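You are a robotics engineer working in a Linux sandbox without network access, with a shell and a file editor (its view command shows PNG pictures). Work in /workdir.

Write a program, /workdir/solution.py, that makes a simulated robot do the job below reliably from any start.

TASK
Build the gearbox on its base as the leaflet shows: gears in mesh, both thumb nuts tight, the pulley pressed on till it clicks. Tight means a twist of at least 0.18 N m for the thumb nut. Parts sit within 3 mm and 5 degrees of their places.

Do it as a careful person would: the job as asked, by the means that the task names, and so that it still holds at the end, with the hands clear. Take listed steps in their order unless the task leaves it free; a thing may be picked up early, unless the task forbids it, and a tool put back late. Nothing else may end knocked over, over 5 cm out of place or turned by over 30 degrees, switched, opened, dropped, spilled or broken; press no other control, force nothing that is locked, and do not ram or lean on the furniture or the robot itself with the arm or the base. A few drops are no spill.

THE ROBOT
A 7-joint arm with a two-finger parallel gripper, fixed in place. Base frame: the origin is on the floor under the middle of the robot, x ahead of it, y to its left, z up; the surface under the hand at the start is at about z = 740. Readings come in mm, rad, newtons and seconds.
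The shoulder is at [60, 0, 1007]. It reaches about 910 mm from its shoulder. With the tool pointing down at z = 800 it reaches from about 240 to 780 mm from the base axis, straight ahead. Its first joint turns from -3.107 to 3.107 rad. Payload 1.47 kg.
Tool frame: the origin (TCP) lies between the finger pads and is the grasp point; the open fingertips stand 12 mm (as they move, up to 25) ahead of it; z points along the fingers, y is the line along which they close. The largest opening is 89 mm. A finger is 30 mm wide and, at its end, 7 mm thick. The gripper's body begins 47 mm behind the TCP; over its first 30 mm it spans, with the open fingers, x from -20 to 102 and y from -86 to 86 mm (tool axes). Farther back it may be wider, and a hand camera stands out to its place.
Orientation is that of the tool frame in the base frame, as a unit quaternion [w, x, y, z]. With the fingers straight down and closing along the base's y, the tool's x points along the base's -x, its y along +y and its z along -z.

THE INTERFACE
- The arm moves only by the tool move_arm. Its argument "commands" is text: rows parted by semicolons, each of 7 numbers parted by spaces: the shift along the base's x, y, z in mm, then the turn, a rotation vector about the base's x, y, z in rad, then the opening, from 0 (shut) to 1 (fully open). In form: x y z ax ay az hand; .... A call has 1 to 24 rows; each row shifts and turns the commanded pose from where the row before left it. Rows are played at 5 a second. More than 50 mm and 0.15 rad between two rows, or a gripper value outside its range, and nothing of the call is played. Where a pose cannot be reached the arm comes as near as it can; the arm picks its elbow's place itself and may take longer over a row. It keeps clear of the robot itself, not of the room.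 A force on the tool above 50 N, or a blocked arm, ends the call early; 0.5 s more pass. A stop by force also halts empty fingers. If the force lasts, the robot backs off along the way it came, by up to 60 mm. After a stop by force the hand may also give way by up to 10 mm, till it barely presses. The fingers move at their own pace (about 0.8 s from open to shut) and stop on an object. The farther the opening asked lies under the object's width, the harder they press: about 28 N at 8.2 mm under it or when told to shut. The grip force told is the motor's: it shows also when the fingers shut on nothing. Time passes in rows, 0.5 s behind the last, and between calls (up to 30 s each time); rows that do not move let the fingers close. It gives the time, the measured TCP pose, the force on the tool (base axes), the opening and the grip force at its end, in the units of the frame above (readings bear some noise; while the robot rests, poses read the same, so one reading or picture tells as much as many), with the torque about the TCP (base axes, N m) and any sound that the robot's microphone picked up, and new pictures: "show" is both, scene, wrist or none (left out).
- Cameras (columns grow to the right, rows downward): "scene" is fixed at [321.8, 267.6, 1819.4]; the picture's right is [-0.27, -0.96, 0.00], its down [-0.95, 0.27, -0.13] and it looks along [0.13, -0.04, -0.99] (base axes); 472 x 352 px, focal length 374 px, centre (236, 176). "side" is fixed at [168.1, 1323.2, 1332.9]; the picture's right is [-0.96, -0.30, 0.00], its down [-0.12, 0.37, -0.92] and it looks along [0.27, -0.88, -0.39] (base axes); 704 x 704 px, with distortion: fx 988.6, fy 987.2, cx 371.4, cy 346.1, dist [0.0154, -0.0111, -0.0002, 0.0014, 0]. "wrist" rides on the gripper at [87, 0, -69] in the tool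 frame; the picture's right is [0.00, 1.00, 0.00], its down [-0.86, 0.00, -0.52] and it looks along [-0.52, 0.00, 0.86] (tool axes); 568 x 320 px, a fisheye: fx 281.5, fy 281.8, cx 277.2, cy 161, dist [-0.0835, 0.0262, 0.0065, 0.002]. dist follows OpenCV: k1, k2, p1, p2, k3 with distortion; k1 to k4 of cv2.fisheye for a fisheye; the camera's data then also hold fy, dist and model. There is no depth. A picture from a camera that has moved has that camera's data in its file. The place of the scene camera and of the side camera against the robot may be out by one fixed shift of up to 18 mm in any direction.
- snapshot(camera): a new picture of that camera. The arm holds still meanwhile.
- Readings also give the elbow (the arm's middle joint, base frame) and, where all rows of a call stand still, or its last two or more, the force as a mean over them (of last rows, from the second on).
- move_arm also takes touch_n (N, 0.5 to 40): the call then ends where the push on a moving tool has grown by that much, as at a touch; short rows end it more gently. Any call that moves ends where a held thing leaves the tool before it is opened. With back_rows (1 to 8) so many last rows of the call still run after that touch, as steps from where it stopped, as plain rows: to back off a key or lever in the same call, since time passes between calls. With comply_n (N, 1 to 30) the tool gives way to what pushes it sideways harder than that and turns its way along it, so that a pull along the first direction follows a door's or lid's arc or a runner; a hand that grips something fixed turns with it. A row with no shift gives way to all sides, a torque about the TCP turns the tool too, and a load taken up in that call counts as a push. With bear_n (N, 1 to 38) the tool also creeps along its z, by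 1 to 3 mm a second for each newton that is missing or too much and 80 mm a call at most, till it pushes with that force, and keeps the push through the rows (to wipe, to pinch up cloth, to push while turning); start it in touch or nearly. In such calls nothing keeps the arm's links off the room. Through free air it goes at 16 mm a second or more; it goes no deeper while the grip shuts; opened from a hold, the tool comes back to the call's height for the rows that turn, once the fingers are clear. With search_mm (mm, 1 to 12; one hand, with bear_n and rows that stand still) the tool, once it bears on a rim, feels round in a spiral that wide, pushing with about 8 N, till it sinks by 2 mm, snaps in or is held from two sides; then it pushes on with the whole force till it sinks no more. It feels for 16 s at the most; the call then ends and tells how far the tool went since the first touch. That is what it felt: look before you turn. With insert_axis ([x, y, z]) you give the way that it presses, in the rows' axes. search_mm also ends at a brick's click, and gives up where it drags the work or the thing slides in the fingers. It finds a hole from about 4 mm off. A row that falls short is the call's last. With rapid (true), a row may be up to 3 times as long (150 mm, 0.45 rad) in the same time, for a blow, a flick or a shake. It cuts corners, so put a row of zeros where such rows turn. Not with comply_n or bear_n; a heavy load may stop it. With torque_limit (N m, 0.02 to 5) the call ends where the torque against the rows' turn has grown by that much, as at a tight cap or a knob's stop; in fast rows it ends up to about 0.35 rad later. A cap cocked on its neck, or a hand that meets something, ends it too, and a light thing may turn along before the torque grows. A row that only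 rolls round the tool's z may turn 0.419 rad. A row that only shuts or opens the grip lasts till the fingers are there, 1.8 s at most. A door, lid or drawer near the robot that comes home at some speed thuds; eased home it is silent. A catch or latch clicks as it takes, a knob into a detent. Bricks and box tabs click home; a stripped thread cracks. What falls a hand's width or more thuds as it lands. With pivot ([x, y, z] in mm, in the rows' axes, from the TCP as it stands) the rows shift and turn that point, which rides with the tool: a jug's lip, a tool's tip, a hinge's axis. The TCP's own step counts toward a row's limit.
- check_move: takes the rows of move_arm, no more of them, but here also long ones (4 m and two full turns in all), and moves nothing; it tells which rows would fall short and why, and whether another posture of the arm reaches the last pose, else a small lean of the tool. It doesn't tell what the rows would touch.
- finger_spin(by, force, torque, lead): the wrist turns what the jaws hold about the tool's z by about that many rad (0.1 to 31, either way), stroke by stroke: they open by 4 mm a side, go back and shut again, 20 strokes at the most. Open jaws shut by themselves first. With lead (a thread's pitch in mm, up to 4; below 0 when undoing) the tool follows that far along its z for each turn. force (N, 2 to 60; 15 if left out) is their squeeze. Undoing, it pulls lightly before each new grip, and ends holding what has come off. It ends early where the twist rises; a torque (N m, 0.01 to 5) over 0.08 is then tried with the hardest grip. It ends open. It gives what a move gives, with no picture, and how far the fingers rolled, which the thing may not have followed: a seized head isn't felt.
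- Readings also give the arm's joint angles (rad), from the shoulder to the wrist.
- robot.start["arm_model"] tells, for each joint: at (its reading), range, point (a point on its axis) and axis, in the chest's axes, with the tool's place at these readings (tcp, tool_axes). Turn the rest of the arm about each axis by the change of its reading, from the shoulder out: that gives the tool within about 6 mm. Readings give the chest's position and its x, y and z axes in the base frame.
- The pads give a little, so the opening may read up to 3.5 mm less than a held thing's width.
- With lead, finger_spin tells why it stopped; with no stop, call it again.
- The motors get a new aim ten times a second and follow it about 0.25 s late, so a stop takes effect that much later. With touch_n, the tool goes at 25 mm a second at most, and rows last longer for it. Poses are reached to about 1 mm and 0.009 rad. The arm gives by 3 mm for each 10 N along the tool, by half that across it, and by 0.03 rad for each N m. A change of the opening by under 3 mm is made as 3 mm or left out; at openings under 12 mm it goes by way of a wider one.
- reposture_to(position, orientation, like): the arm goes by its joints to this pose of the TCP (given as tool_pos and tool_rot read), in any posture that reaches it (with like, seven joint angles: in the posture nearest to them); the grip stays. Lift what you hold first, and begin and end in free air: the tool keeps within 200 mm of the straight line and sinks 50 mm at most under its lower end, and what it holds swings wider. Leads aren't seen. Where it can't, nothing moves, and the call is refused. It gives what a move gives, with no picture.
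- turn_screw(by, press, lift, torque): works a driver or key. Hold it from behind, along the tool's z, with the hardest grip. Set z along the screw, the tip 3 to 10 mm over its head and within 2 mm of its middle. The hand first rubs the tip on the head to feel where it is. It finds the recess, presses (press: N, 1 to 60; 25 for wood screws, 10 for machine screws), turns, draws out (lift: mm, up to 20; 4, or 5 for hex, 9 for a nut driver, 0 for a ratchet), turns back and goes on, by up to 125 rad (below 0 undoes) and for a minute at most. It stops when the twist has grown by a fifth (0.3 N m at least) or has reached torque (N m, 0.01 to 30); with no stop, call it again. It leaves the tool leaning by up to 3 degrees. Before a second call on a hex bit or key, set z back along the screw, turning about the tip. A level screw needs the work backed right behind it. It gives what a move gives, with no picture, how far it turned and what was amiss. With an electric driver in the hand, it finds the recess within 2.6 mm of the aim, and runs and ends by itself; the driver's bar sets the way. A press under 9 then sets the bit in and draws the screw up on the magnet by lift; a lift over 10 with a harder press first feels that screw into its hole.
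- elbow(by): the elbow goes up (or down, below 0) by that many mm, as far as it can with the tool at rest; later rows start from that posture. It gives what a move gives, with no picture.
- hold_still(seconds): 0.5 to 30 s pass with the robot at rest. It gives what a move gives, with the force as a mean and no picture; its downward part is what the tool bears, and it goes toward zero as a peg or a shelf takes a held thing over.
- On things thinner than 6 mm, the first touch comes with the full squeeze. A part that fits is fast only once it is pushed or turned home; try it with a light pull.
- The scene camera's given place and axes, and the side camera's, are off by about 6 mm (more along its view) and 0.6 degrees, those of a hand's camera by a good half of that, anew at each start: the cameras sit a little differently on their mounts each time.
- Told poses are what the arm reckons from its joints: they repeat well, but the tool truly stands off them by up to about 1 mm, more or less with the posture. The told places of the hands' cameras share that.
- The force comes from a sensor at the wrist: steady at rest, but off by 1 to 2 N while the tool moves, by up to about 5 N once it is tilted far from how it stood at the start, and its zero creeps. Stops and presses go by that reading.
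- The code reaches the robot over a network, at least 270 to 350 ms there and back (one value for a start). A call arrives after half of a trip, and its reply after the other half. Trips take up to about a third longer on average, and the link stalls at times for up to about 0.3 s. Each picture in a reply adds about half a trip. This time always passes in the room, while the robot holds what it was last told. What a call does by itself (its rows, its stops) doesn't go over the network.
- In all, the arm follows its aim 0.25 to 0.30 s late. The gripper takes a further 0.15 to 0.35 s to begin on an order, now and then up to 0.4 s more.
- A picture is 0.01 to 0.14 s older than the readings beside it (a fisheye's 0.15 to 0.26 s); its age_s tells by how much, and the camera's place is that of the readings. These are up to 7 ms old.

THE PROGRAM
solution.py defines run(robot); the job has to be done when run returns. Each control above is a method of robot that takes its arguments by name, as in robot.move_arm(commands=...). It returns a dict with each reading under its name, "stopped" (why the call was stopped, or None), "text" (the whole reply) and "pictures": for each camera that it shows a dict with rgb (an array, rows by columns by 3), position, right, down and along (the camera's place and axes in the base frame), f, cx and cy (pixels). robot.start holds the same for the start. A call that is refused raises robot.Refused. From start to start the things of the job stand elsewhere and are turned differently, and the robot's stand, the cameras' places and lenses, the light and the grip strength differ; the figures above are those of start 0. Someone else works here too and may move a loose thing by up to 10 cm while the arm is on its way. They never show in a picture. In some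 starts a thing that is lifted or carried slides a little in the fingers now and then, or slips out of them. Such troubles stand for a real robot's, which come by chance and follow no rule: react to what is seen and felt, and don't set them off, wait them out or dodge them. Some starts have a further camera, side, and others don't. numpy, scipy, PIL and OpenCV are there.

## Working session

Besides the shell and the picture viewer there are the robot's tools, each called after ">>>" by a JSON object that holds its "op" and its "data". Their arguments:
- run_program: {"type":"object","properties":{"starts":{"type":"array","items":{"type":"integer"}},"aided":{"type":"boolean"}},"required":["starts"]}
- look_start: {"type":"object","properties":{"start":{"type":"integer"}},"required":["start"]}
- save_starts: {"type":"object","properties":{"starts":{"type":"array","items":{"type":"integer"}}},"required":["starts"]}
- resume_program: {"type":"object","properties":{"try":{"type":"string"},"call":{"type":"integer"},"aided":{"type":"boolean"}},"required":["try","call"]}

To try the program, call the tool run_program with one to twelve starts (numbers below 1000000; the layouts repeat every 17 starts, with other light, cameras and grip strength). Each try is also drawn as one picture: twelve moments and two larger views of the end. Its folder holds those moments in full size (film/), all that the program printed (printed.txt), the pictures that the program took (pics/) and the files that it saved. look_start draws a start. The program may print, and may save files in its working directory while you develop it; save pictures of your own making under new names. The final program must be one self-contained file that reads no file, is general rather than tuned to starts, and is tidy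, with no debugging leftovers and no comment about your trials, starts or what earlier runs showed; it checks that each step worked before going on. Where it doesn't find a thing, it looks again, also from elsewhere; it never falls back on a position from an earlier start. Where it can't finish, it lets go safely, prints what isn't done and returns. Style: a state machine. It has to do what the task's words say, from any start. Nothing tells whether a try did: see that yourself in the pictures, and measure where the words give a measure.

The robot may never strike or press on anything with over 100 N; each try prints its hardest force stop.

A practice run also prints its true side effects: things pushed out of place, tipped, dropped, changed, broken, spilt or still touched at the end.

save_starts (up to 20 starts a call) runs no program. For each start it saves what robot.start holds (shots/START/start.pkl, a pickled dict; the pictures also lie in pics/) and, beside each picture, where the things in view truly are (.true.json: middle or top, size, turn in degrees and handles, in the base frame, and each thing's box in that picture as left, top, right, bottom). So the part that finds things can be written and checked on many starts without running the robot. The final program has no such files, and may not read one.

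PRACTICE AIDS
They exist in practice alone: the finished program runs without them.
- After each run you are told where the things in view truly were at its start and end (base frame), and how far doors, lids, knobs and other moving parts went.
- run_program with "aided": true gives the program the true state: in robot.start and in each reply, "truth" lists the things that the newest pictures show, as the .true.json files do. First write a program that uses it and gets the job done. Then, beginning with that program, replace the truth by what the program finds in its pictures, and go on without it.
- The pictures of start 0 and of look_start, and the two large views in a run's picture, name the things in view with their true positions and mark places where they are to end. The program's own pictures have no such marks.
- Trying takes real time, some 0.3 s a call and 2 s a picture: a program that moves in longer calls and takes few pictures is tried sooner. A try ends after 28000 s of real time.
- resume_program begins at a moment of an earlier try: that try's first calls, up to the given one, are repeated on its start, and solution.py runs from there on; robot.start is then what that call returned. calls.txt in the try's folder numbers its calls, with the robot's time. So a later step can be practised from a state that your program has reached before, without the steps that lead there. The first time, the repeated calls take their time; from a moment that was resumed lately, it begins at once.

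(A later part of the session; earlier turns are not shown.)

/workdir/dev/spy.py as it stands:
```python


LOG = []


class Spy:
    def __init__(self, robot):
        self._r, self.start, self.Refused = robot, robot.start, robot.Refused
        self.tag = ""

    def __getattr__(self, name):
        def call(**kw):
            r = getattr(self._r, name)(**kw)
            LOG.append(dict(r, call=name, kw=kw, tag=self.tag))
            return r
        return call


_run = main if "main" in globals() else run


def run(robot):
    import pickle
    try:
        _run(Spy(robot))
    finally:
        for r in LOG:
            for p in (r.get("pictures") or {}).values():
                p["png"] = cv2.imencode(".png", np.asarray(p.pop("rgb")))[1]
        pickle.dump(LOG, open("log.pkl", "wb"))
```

```bash
cd /workdir && wc -l src/* dev/*.py && cat dev/build.sh dev/trace.py
```

```text
   319 src/p1_geometry.py
   207 src/p2_shapes.py
   334 src/p3_vision.py
   123 src/p4_bench.py
   135 src/p5_arm.py
   198 src/p6_plan.py
   489 src/p7_build.py
   136 dev/base.py
    25 dev/cal0.py
    41 dev/cal1.py
    25 dev/det0.py
     6 dev/ed.py
    25 dev/exp1.py
    37 dev/exp2.py
    19 dev/exp3.py
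    12 dev/exp4.py
    12 dev/exp5.py
    34 dev/exp6.py
   100 dev/explib.py
    57 dev/load.py
    55 dev/meas.py
    17 dev/mosaic.py
    22 dev/plan0.py
     6 dev/show.py
    30 dev/spy.py
    12 dev/t1.py
    19 dev/t2.py
    19 dev/tr.py
    94 dev/trace.py
  2608 total
#!/bin/bash
# build.sh final | [dev files]
cd /workdir
if [ "$1" == final ]; then cat src/p*.py > solution.py; else cat src/p*.py "$@" dev/spy.py > solution.py; fi
python3 -c "import ast;ast.parse(open('/workdir/solution.py').read())" && wc -l solution.py
date


import time as _time
np.set_printoptions(precision=1, suppress=True, linewidth=250)
_out = open("trace.txt", "w", buffering=1)


def _truth(b, kind, near):
    T = [t for t in b.arm.reply.get("truth") or [] if t["name"] == kind.name]
    t = min(T, key=lambda t: norm(vec(*t["centre"]) - near)) if T else None
    return f" |true {vec(*t['centre']) - near} T{t['tilt']}" if t and norm(vec(*t["centre"]) - near) < 40 else ""


def _detail(b, name, before):
    a = b.arm
    if name == "calibrate" and b.bench:
        return f"base {b.bench.base.p} mount {a.mount.p - NOMINAL_MOUNT.p} J{vec(*a.reply['joint angles'])}"
    if name in ("survey", "search"):
        miss = [s.kind for s in b.todo]
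        for p in b.bench.loose:
            miss.remove(p.kind)
        return f"missing {[k.name for k in miss]} " + " ".join(f"{p.kind.name[:9]}:{p.score:.2f}" + (f"T{p.pose.tilt / DEG:.0f}" if p.pose.tilt > .03 else "") for p in b.bench.loose if p.score < .55 or p.pose.tilt > .03)
    if name in ("choose", "measure") and b.plan:
        p = b.plan
        s = f"{p.part.kind.name} {p.part.centre - b.bench.base.p} T{p.part.pose.tilt / DEG:.0f} s{p.part.score:.2f}"
        if name == "choose":
            return s + f" J3 {a.reply['joint angles'][2]:.1f}"
        return s + f" c{p.cost:.1f} w{p.grip.width} sl{180 - p.grip.held.tilt / DEG:.0f} h{heading_of(p.pick.tool) / DEG:.0f} t{180 - p.pick.tool.tilt / DEG:.0f} o{p.pick.opening} {p.place.goal.final}" + _truth(b, p.part.kind, p.part.centre)
    if name == "approach":
        return f"shift {b.plan.pick.tool.p - before['pick']} " + " ".join(f"{p.score:.2f}/T{p.pose.tilt / DEG:.0f}/z{p.pose.p[2]:.1f}" for p in FITS[-2:])
    if name == "grasp":
        return f"opening {a.opening} F{a.force}"
    if name == "align" and b.grip:
        h, m = before["held"], b.kind.middle
        return (f"dheld {b.grip.held.out(m) - h.out(m)} dbase {b.bench.base.p - before['base']} turn {b.turn / DEG:.1f} "
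                + " ".join(f"{a.pose.into(p.centre) - h.out(m)}{math.asin(np.cross(h.axis, p.pose.axis @ a.pose.R)[1]) / DEG:.0f}/{p.score:.2f}" for p in FITS[:2])
                + _truth(b, b.kind, (a.pose @ b.grip.held).out(m)))
    if name in ("insert", "jiggle") and b.grip:
        return f"h {b.height():.1f}/{b.step.seat + b.place.drop:.1f} F{a.force - b.tare} off{b.offset} turn {b.turn / DEG:.1f} stops {sum(bool(r['stopped']) for r in LOG[before['n']:])}"
    if name == "verify":
        p = best_of(FITS)
        return f"z {b.bench.base.into(p.pose.p)[2] - b.step.seat:.1f} s{p.score:.2f} views {sum(bool(r['pictures']) for r in LOG[before['n']:])}" + _truth(b, b.step.kind, b.bench.base.out((0, b.step.y, b.step.seat + b.step.kind.middle[2])))
    if name == "tighten":
        return " ".join(str(r["torque"][2]) for r in LOG[before["n"]:][-16:])
    if name == "press":
        return " ".join(f"{r['kw'].get('bear_n')}:{r['tool_pos'][2]}:{r.get('heard')}" for r in LOG[before["n"]:])
    return ""


FITS = []
_fit_part = fit_part


def fit_part(*a, **k):
    FITS.append(_fit_part(*a, **k))
    return FITS[-1]


def _wrap(name):
    f = getattr(Builder, name)

    def g(b):
        b.robot.tag = f"{len(STEPS) - len(b.todo)} {name}"
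        FITS.clear()
        before = dict(n=len(LOG), pick=b.plan and b.plan.pick.tool.p, held=b.grip and b.grip.held, base=b.bench and b.bench.base.p)
        head, t = f"{b.arm.reply['time']:5.0f} #{len(LOG):<4} {b.robot.tag:12}", _time.process_time()
        SNAP.append(dict(n=len(LOG), name=name, step=len(STEPS) - len(b.todo), mount=(b.arm.mount.p, b.arm.mount.R), wood=b.wood,
                         base=b.bench and (b.bench.base.p, b.bench.base.R), held=b.grip and (b.grip.held.p, b.grip.held.R),
                         part=b.plan and (b.kind.name, b.plan.part.pose.p, b.plan.part.pose.R),
                         loose=b.bench and [(p.kind.name, p.pose.p, p.pose.R) for p in b.bench.loose]))
        try:
            r = f(b)
        except Exception as e:
            print(head, "EXC", repr(e), b.arm.reply["stopped"], b.arm.force, b.arm.opening, file=_out)
            raise
        odd = {str(x.get("heard")) for x in LOG[before["n"]:] if x.get("heard")} | {x["stopped"][:90] for x in LOG[before["n"]:] if x.get("stopped") and "as was asked" not in x["stopped"] and "twist" not in x["stopped"]}
        t = _time.process_time() - t
        print(head, "->" + r.name[:6], _detail(b, name, before), odd or "", f"cpu{t:.0f}" if t > 3 else "", file=_out)
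        return r
    setattr(Builder, name, g)


SNAP = []
for _s in State:
    if _s is not State.END:
        _wrap(_s.name.lower())


def main(robot):
    import pickle
    try:
        Builder(robot).run()
    finally:
        pickle.dump(SNAP, open("snap.pkl", "wb"))
```

```bash
cd /workdir && cat src/p7_build.py
```

```text
# ---------------------------------------------------------------- the state machine

OVERVIEWS = ((470, 50), (450, -200), (430, 280))
CALIBRATION_POSES = ((0, -60, 100, 90, 35), (-10, -25, 95, 125, 0), (25, 10, 115, 65, -15), (-10, 0, 95, 0, 0),
                     (25, -10, 115, -65, -15), (-10, 25, 95, -115, 0), (0, 60, 100, -90, 35))  # from the base; heading, pitch
CLEAR_Z = TABLE_Z + 108  # above every part
TIGHT = 0.18
MAX_ATTEMPTS, MAX_SURVEYS, MAX_HOPS = 14, 3, 14
HOPS = sorted((1.7 * vec(i + j / 2, 0.87 * j, 0) for i, j in grid(range(-6, 7), range(-6, 7))), key=lambda hop: norm(hop * (1, 2, 0)))


class State(Enum):
    CALIBRATE = auto()
    SURVEY = auto()
    SEARCH = auto()
    CHOOSE = auto()
    MEASURE = auto()
    APPROACH = auto()
    GRASP = auto()
    CARRY = auto()
    SET_DOWN = auto()
    ALIGN = auto()
    INSERT = auto()
    HOP = auto()
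    MESH = auto()
    RELEASE = auto()
    VERIFY = auto()
    SPIN = auto()
    TIGHTEN = auto()
    PRESS = auto()
    ADVANCE = auto()
    RECOVER = auto()
    FINISH = auto()
    END = auto()


class Builder:
    """Each state is a method of the same name that does its work and names the next state."""

    def __init__(self, robot):
        self.robot, self.arm = robot, Arm(robot)
        self.todo, self.flaws = list(STEPS), []
        self.bench = self.terrain = self.wood = None
        self.plan = self.grip = self.place = self.last_seen = self.mate_phase = None
        self.views, self.snags = [], []
        self.attempts = self.surveys = self.hops = 0
        self.offset, self.turn, self.lift, self.tare = ORIGIN, 0.0, 0.0, ORIGIN
        self.felt_seated = False

    def run(self):
        state, troubles = State.CALIBRATE, 0
        while state is not State.END:
            try:
                state = getattr(self, state.name.lower())()
            except Dropped:
                state = State.RECOVER
            except (Bumped, self.robot.Refused):
                troubles += 1
                state = State.RECOVER if troubles < MAX_ATTEMPTS else State.FINISH
        undone = self.flaws + [f"{step.kind.name} not fitted" for step in self.todo]
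        print("Not done: " + ", ".join(undone) if undone else "The gearbox is built.")

    @property
    def step(self):
        return self.todo[0]

    @property
    def kinds_due(self):
        return [step.kind for step in self.todo]

    @property
    def kind(self):
        return self.plan.part.kind

    def seat_at(self, height):
        return self.bench.base @ Frame(vec(0, self.step.y, height))

    def retry(self, state):
        self.attempts += 1
        return state if self.attempts <= MAX_ATTEMPTS else State.FINISH

    # ------------------------------------------------------------ getting about and looking

    def travel(self, goal, then=(), **options):
        """Goes to the goal over everything in between, a held part no higher than it has to be."""
        cloud = [BODY, finger_points(round(self.arm.opening))] + ([self.grip.held.out(self.kind.skin)] if self.grip else [])
        all_known = len(self.bench.loose) + 1 >= len(self.todo)
        floor = TABLE_Z if self.grip and all_known else CLEAR_Z
        return self.arm.move(*way_over(self.terrain, self.arm, goal, np.vstack(cloud), floor), *then, step=32, **options)

    def view(self):
        return name_colours(self.arm.view(), self.wood)

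    def look_down(self, spots, heading=None):
        views = []
        for spot in spots:
            self.travel(viewpoint(self.terrain, spot, self.arm.heading if heading is None else heading), look=True)
            views.append(self.view())
        return views

    def back_off(self, look=False):
        """Rises straight up with the fingers as they are, and opens them once they are clear."""
        arm = self.arm
        arm.move(arm.aim.moved(UP * max(10, CLEAR_Z - arm.pose.out(finger_points(round(arm.opening)))[:, 2].min())), step=15)
        arm.move(grip=FULL_OPENING, look=look)

    def let_go(self, opening):
        self.grip = self.arm.load_width = None
        self.arm.move(grip=opening)

    def refit_base(self, views):
        base, score = fit_pose(self.bench.gearbox, self.bench.base, views, SLIDING, FROM_AFAR)
        if score > 0.25:
            self.bench.base = base

    # ------------------------------------------------------------ finding things

    def calibrate(self):
        """Finds the base, then the camera's true seat on the hand, then the deck's height by touch."""
        arm = self.arm
        for x, y in OVERVIEWS:
            arm.move(Frame(vec(x, y, TABLE_Z + 280), tool_axes(0, 25 * DEG)), grip=FULL_OPENING)
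            arm.straighten()
            arm.move(look=True)
            self.wood = wood_colour([arm.view()])
            base = find_base([self.view()])
            if base is None:
                continue
            views = []
            for *offset, heading, pitch in CALIBRATION_POSES:
                arm.move(Frame(base.p + offset, tool_axes(heading * DEG, pitch * DEG)), look=True)
                views.append(arm.view())
            base, mount, score = calibrate(views, base)
            if score > 0.4:
                error = self.touch_deck(base)
                arm.mount = mount.moved(-UP * error)
                self.bench = Bench(Frame(base.p + UP * error, rot(UP * base.yaw)))
                self.terrain = self.bench.terrain()
                return State.SURVEY
        return State.FINISH

    def touch_deck(self, base):
        """How much higher the fingertips find the deck than the camera did."""
        arm = self.arm
        touch = Frame(base.p + UP * tip_reach(32), tool_axes(base.yaw - math.pi / 2))
        arm.move(touch.moved(UP * 80), touch.moved(UP * 5), grip=32)
        arm.move(touch.moved(UP * -4), step=0.6, touch_n=3)
        error = np.clip(arm.pose.p[2] - touch.p[2], -2, 2)
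        self.back_off()
        return error

    def survey(self):
        """Looks over the whole bench, each time from somewhat different places."""
        if self.surveys >= MAX_SURVEYS:
            return State.FINISH
        ys = np.arange(-400, 401, 100) + (0, 35, -35)[self.surveys]
        rows = [(-115 - 25 * self.surveys, y, 0) for y in ys] + [(45 + 25 * self.surveys, y, 0) for y in (ys[:-1] + 50)[::-1]]
        self.surveys += 1
        views = self.look_down(self.bench.base.p + rows, math.pi / 2)
        if not self.bench.boards:
            self.bench.chart(views)
        self.bench.take_stock(views, self.kinds_due, self.bench.base.p, 330, 560, LIKELY)
        self.terrain = self.bench.terrain()
        return State.CHOOSE

    def search(self):
        """Looks around the place where a part was last seen."""
        self.terrain = self.bench.terrain()
        views = self.look_down(self.last_seen + 80 * compass(np.arange(5) * 0.4 * math.pi + self.attempts))
        self.bench.take_stock(views, self.kinds_due, self.last_seen, 150, 150, PROBABLE)
        self.terrain = self.bench.terrain()
        return State.SURVEY if self.kind in self.bench.missing(self.kinds_due) and self.surveys < MAX_SURVEYS else State.CHOOSE

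    # ------------------------------------------------------------ picking a part up

    def goals(self, part):
        """Where the part may go: to its seat if it is due, else to a spot on the bench."""
        step, seats = self.step, []
        if part.kind is step.kind:
            drop = max(0.5, min((step.mouth, *step.ledges)) - step.seat - 4.5)
            seats = [Goal(way, 25 * DEG, drop=drop, final=True) for way in both_ways(part.kind, self.seat_at(step.seat))]
        return seats + resting_goals(part, self.bench.roomy_spots(self.terrain))

    def plan_for(self, part):
        return plan_transfer(part, self.goals(part), self.bench.terrain(without=part), self.snags)

    def best_plan(self):
        """The handiest of the parts that lie on the gearbox, else of those that are due, else of their neighbours."""
        bench = self.bench
        strays = [part for part in bench.loose if bench.over_base(part.skin, 5)]
        for wanted in filter(None, (strays, [part for part in bench.loose if part.kind is self.step.kind])):
            neighbours = sorted((part for part in bench.loose if part not in wanted), key=lambda part: norm(part.skin - wanted[0].centre).min())
            for parts in [wanted] + [[part] for part in neighbours[:3] if norm(part.skin - wanted[0].centre).min() < 80]:
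                plans = list(filter(None, (self.plan_for(part) for part in parts if not bench.is_covered(part))))
                if plans:
                    return min(plans, key=lambda plan: plan.cost - 2 * plan.part.score)
        return None

    def choose(self):
        self.terrain = self.bench.terrain()
        plan = self.best_plan()
        if plan is None:
            return State.SURVEY
        self.plan = plan
        if self.arm.is_twisted():
            self.travel(Frame(vec(*OVERVIEWS[0], TABLE_Z + 220), tool_axes(0, 25 * DEG)))
            self.arm.straighten()
        if self.step.mate:
            self.mate_phase = self.read_mate()
        return self.retry(State.MEASURE)

    def read_mate(self):
        mate = next(part for part in self.bench.built if part.kind is self.step.mate)
        band = [band for band in mate.kind.bands if band.teeth][-1]
        return tooth_phase(band, mate.pose, self.look_down(mate.pose.out([(-12, 0, 0), (12, 0, 0)])))

    def measure(self):
        """Looks at the part from above: it may have been moved."""
        part, heading = self.plan.part, heading_of(self.plan.pick.tool)
        self.last_seen = part.centre
        self.views = self.look_down(part.centre + 45 * compass(heading + vec(-1, 1) * math.pi / 2), heading)
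        if part.pose.tilt > 0.01:
            self.views += self.look_down([part.centre + 85 * compass(heading)], heading)
        self.bench.loose.remove(part)
        part = find_again(part, self.views)
        if part is None:
            return State.SEARCH
        self.bench.loose.append(part)
        plan = self.plan_for(part)
        self.plan = plan or self.plan
        return State.APPROACH if plan else State.CHOOSE

    def approach(self):
        """Comes close, ready to grip, and measures the part once more."""
        part, pick = self.plan.part, self.plan.pick
        self.terrain = self.bench.terrain()
        hover = pick.tool.moved(-pick.tool.axis * (tip_reach(pick.opening) + 14 - pick.tool.into(part.skin)[:, 2].min()))
        hover = hover.moved(UP * max(0, -headroom(self.terrain, hover.p, hover.R, pick.opening, 1)))
        self.travel(hover.moved(UP * max(0, CLEAR_Z + 35 - hover.p[2])), [hover], grip=pick.opening, look=True)
        closer = best_of(refine(part.kind, part.pose, self.views + [self.view()], blurs) for blurs in (FROM_NEAR, FROM_AFAR))
        if closer.score < 0.7 * part.score or norm(closer.centre - part.centre) > 4:
            self.back_off()
            return self.retry(State.MEASURE)
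        shift = Frame(closer.centre, swing(part.pose.axis, closer.pose.axis * np.sign(closer.pose.axis @ part.pose.axis)))
        pick.tool = (closer.pose @ part.pose.inverse() if part.kind is PLATE else shift @ Frame(-part.centre)) @ pick.tool
        return State.GRASP

    def grasp(self):
        arm, plan = self.arm, self.plan
        tool = plan.pick.tool
        lined_up = tool.moved(tool.axis * tool.into(arm.aim.p)[2])
        if not arm.move(lined_up, tool.moved(-tool.axis * 4), tool.moved(-tool.axis * 2), tool, touch_n=4):
            arm.move(tool, step=1, touch_n=3)
        if norm(arm.pose.p - tool.p) < 2.5:
            arm.move(grip=0)
            if abs(arm.opening - plan.grip.width) < 2.5:
                self.bench.loose.remove(plan.part)
                self.terrain = self.bench.terrain()
                held = plan.grip.held.moved(arm.pose.into(tool.p) * (1, 0, 1))
                self.grip, arm.load_width, self.hops = Grip(held, plan.grip.width), arm.opening, 0
                arm.move(arm.aim.moved(UP * 16), step=8)
                return State.CARRY
            arm.move(grip=plan.pick.opening)
        self.snags.append(tool)
        self.back_off()
        self.bench.loose.remove(plan.part)
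        return State.SEARCH

    def carry(self):
        """Brings the part over its seat or, if the grip does not allow that, over a free spot."""
        self.place = best_place(self.kind, self.grip, self.goals(self.plan.part), self.terrain)
        if self.place is None:
            return State.RECOVER
        load, final = (self.place.tool @ self.grip.held).out(self.kind.skin), self.place.goal.final
        height = max(-self.terrain.gaps(load, 1).min(), final * (self.step.mouth - self.step.seat))
        self.travel(self.place.tool.moved(UP * (height + 12)), look=final)
        return State.ALIGN if final else State.SET_DOWN

    def set_down(self):
        arm, place = self.arm, self.place
        arm.move(place.tool.moved(UP * -4), step=1.5, touch_n=3)
        pose = arm.pose @ self.grip.held
        self.let_go(place.opening + 4)
        self.back_off()
        self.bench.loose.append(Part(self.kind, pose, LIKELY))
        return State.CHOOSE

    # ------------------------------------------------------------ putting it in

    def align(self):
        """Looks whether the part has slid down in the fingers, and where the base now stands."""
        view, kind = self.view(), self.kind
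        expected, sag = view.tool @ self.grip.held, -unit(UP + view.tool.R @ self.plan.pick.tool.R[2])
        fits = [fit_part(kind, expected.moved(slide * sag), [view], freedoms([5 * sag, view.tool.R[:, 1]])) for slide in (0, 3, 6, 9)]
        seen = best_of(fits) if best_of(fits).score > max(0.3, 1.25 * fits[0].score) else fits[0]
        slide = (seen.centre - expected.out(kind.middle)) @ sag
        if slide > 1.5:
            self.grip.held = view.tool.inverse() @ expected.moved(slide * sag)
        self.offset, self.turn, self.lift, self.tare = ORIGIN, 0.0, 0.0, self.arm.force
        if self.step.mate:
            phase = tooth_phase(kind.bands[0], seen.pose, [view]) + wrap(heading_of(self.place.tool) - heading_of(view.tool))
            towards, teeth = self.bench.base.yaw - math.pi / 2, kind.bands[0].teeth
            self.turn = wrap(math.pi - 12 * (self.mate_phase - towards) - teeth * (phase - towards - math.pi)) / teeth
        view.free = view.free & ~view.silhouette(seen.solids, grow=4)
        self.refit_base([view])
        if kind is PLATE:
            self.turn = wrap(self.bench.base.yaw - (self.place.tool @ self.grip.held).yaw, math.pi)
        return State.INSERT

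    def tool_at(self, height):
        """The tool pose that has the part upright over its seat, with its foot at this height."""
        carried = self.place.tool @ self.grip.held
        upright = swing(carried.axis, self.place.goal.pose.axis) @ carried.R
        middle = self.seat_at(height).out(self.kind.middle) + self.offset
        return Frame(middle, rot(UP * self.turn) @ upright) @ Frame(-self.kind.middle) @ self.grip.held.inverse()

    def height(self):
        return self.arm.pose.p[2] - self.tool_at(0).p[2]

    def lower(self, goal, push):
        """Lifts the part if it has caught, then lowers it till it is stopped, slowly wherever it may catch."""
        heights, catches = [self.height() + self.lift] * 2, vec(self.step.mouth, self.step.seat, *self.step.ledges)
        while heights[-1] > goal:
            heights.append(max(goal, heights[-1] - np.clip(abs(catches - heights[-1]).min() - 2, 0.7, 40)))
        self.arm.move(self.arm.aim.moved(UP * self.lift), *map(self.tool_at, heights), touch_n=push)
        self.lift = 0.0
        return heights[0] - self.height()

    def insert(self):
        """Lowers the part onto its seat, giving way to what pushes it sideways."""
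        step = self.step
        goal = step.seat + self.place.drop
        for push in (3, 4, 5, 7, 9):
            progress = self.lower(goal - 0.3, push)
            height, sideways = self.height(), (self.arm.force - self.tare) * (1, 1, 0)
            self.felt_seated = height < goal + 1.5
            if self.felt_seated:
                return State.RELEASE
            if any(abs(height - ledge) < 1.5 for ledge in step.ledges):
                return State.MESH
            if norm(sideways) < 1 and (height > step.mouth - 1 or (progress < 0.5 and push > 4)):
                break
            self.offset = self.offset + 0.15 * sideways
        if height < min((step.mouth, *step.ledges)) - 2 and height < max(goal + 5, step.mouth - 10):
            return State.RELEASE
        return State.MESH if step.ledges and height < step.mouth - 10 else State.HOP

    def hop(self):
        """The part has met a rim: tries again a little to the side."""
        self.hops += 1
        self.offset, self.lift = rot(UP * self.arm.heading) @ HOPS[self.hops], 3.0
        return State.INSERT if self.hops <= MAX_HOPS else State.RECOVER

    def mesh(self):
        """Turns a gear on: pressed lightly on the hexagon till its flats drop in, or lifted off the other gear's teeth."""
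        self.hops += 1
        height, pitch = self.height(), 2 * math.pi / self.kind.bands[0].teeth
        way = -1 if self.turn > 0 else 1
        if self.kind is OUTPUT_GEAR and height > np.mean(self.step.ledges) - 0.3 and self.hops % 3:
            first = self.turn - way * pitch * round(2.5 - abs(self.turn) / pitch)
            poses = [self.tool_at(height + 3)]
            for self.turn, rise in [(first, 3), (first, -0.9)] + [(first + way * pitch * n / 4, -0.9) for n in range(1, 21)]:
                poses.append(self.tool_at(height + rise))
            self.arm.move(*poses)
        else:
            self.turn, self.lift = self.turn + 0.38 * pitch * (1 if self.turn < 2 * pitch else -9.5), 1.2
        return State.INSERT if self.hops <= MAX_HOPS else State.RECOVER

    def release(self):
        self.let_go(self.place.opening)
        self.back_off(look=True)
        return State.VERIFY

    def verify(self):
        """Looks whether the part sits at its seat; if it is caught higher up it counts as loose again."""
        step, bench = self.step, self.bench
        self.terrain, self.last_seen = bench.terrain(), self.seat_at(step.seat).p
        lowest, views = step.seat - DRIVEN_HOME.get(step.kind, 0), [self.view()]
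        for sides in ([], [-60, 60]) if self.felt_seated else ([-60, 60],):
            views += self.look_down([bench.base.out((x, step.y, 0)) for x in sides])
            if sides:
                self.refit_base(views)
            fits = [fit_part(step.kind, self.seat_at(height), views, RISING) for height in np.arange(lowest, step.mouth + 3, 3)]
            seated = best_of(fit for fit in fits if lowest - 3 < bench.base.into(fit.pose.p)[2] < step.seat + 2.5)
            other = refine(step.kind, best_of(fits).pose, views, FROM_AFAR) if sides else best_of(fits)
            if seated and seated.score > 0.25 and (seated.score > 0.8 * other.score or norm(seated.centre - other.centre) < 2.5):
                return {NUT: State.SPIN, PULLEY: State.PRESS}.get(step.kind, State.ADVANCE)
        if other.score < PROBABLE:
            return State.SEARCH
        bench.loose.append(other)
        return State.CHOOSE

    def over_seat(self, tips, opening):
        """The tool straight down over this step's seat, with the fingertips at this height."""
        return Frame(self.seat_at(tips + tip_reach(opening)).p, tool_axes(self.bench.base.yaw + math.pi / 2))

    def spin(self):
        """Runs the nut down its thread; one that binds at the start is cocked and is run back."""
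        arm, turns = self.arm, 0.0
        around = self.over_seat(66.3, 28)
        self.travel(around.moved(UP * 25), grip=38)
        while turns < 11 and (arm.move(around, step=4, touch_n=5) or arm.move(around, step=1, touch_n=5)):
            arm.adopt(self.robot.finger_spin(by=4 * math.pi, force=25, torque=0.25, lead=1.25))
            turns += arm.reply["fingers rolled"] / (2 * math.pi)
            if arm.reply["stopped"]:
                if turns > 3 or self.snags:
                    return State.TIGHTEN
                arm.adopt(self.robot.finger_spin(by=-2 * math.pi * (turns + 0.5), force=28))
                arm.move(grip=38)
                self.snags.append(around)
                break
        self.back_off(look=True)
        return self.retry(State.VERIFY)

    def tighten(self):
        """Twists the nut with the hardest grip till the fingers slip, and reads the twist that it has taken."""
        arm, twists = self.arm, []
        for _ in range(3):
            arm.move(self.over_seat(63.5, 28), grip=38, rest=2)
            zero = arm.twist
            arm.move(grip=0)
            arm.move(*(arm.aim.moved(turn=UP * -angle * DEG) for angle in range(5, 50, 5)))
            for _ in range(10):
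                twists.append(arm.twist - zero)
                if sum(twist > TIGHT + 0.03 for twist in twists) >= 2:
                    break
                arm.move(arm.aim.moved(turn=UP * -4 * DEG))
            arm.move(grip=38)
            if sorted(twists)[-2] > TIGHT + 0.015:
                break
        else:
            self.flaws.append(f"thumb nut twisted with {max(twists):.2f} N m only")
        self.back_off()
        return State.ADVANCE

    def press(self):
        """Presses the pulley down with the fingertips on both sides of the shaft till it clicks."""
        arm = self.arm
        on_top = self.over_seat(self.step.seat + PULLEY.height, 14)
        self.travel(on_top.moved(UP * 15), grip=14)
        arm.move(on_top.moved(UP * -1), step=1.5, touch_n=3)
        for push in (14, 20, 26, 32, 38):
            if not self.has_clicked():
                arm.move(rest=8, bear_n=push)
        arm.resync()
        self.back_off(look=True)
        return State.ADVANCE if self.has_clicked() else self.retry(State.VERIFY)

    def has_clicked(self):
        return any("snap" in sound or "click" in sound for sound in self.arm.sounds)

    def advance(self):
        step = self.todo.pop(0)
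        self.bench.gearbox.parts.append(Part(step.kind, Frame(vec(0, step.y, step.seat - DRIVEN_HOME.get(step.kind, 0)))))
        self.attempts = self.surveys = 0
        self.snags, self.arm.sounds = [], []
        return State.CHOOSE if self.todo else State.FINISH

    # ------------------------------------------------------------ trouble and the end

    def recover(self):
        """Gets the hand empty and clear; a part that it still holds is laid on the bench."""
        arm, grip = self.arm, self.grip
        if self.plan is None:
            arm.move(arm.aim.moved(UP * max(1, TABLE_Z + 250 - arm.aim.p[2])))
            arm.straighten()
            return State.CALIBRATE
        if grip and arm.opening > arm.load_width - 3:
            self.place = best_place(self.kind, grip, [goal for goal in self.goals(self.plan.part) if not goal.final], self.terrain)
            self.place = self.place or self.plan.pick
            self.travel(self.place.tool.moved(UP * 20))
            return State.SET_DOWN
        self.last_seen, self.felt_seated = (arm.pose @ grip.held).out(self.kind.middle) if grip else arm.pose.p, False
        at_seat = bool(grip) and self.kind is self.step.kind and norm((self.last_seen - self.seat_at(0).p)[:2]) < 10
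        self.let_go(min(arm.opening + 8, FULL_OPENING))
        self.back_off(look=at_seat)
        return State.VERIFY if at_seat else State.SEARCH

    def finish(self):
        with contextlib.suppress(Bumped, self.robot.Refused):
            self.let_go(min(self.arm.opening + 8, FULL_OPENING))
            self.arm.move(self.arm.aim.moved(UP * 80))
        return State.END


def run(robot):
    Builder(robot).run()
```

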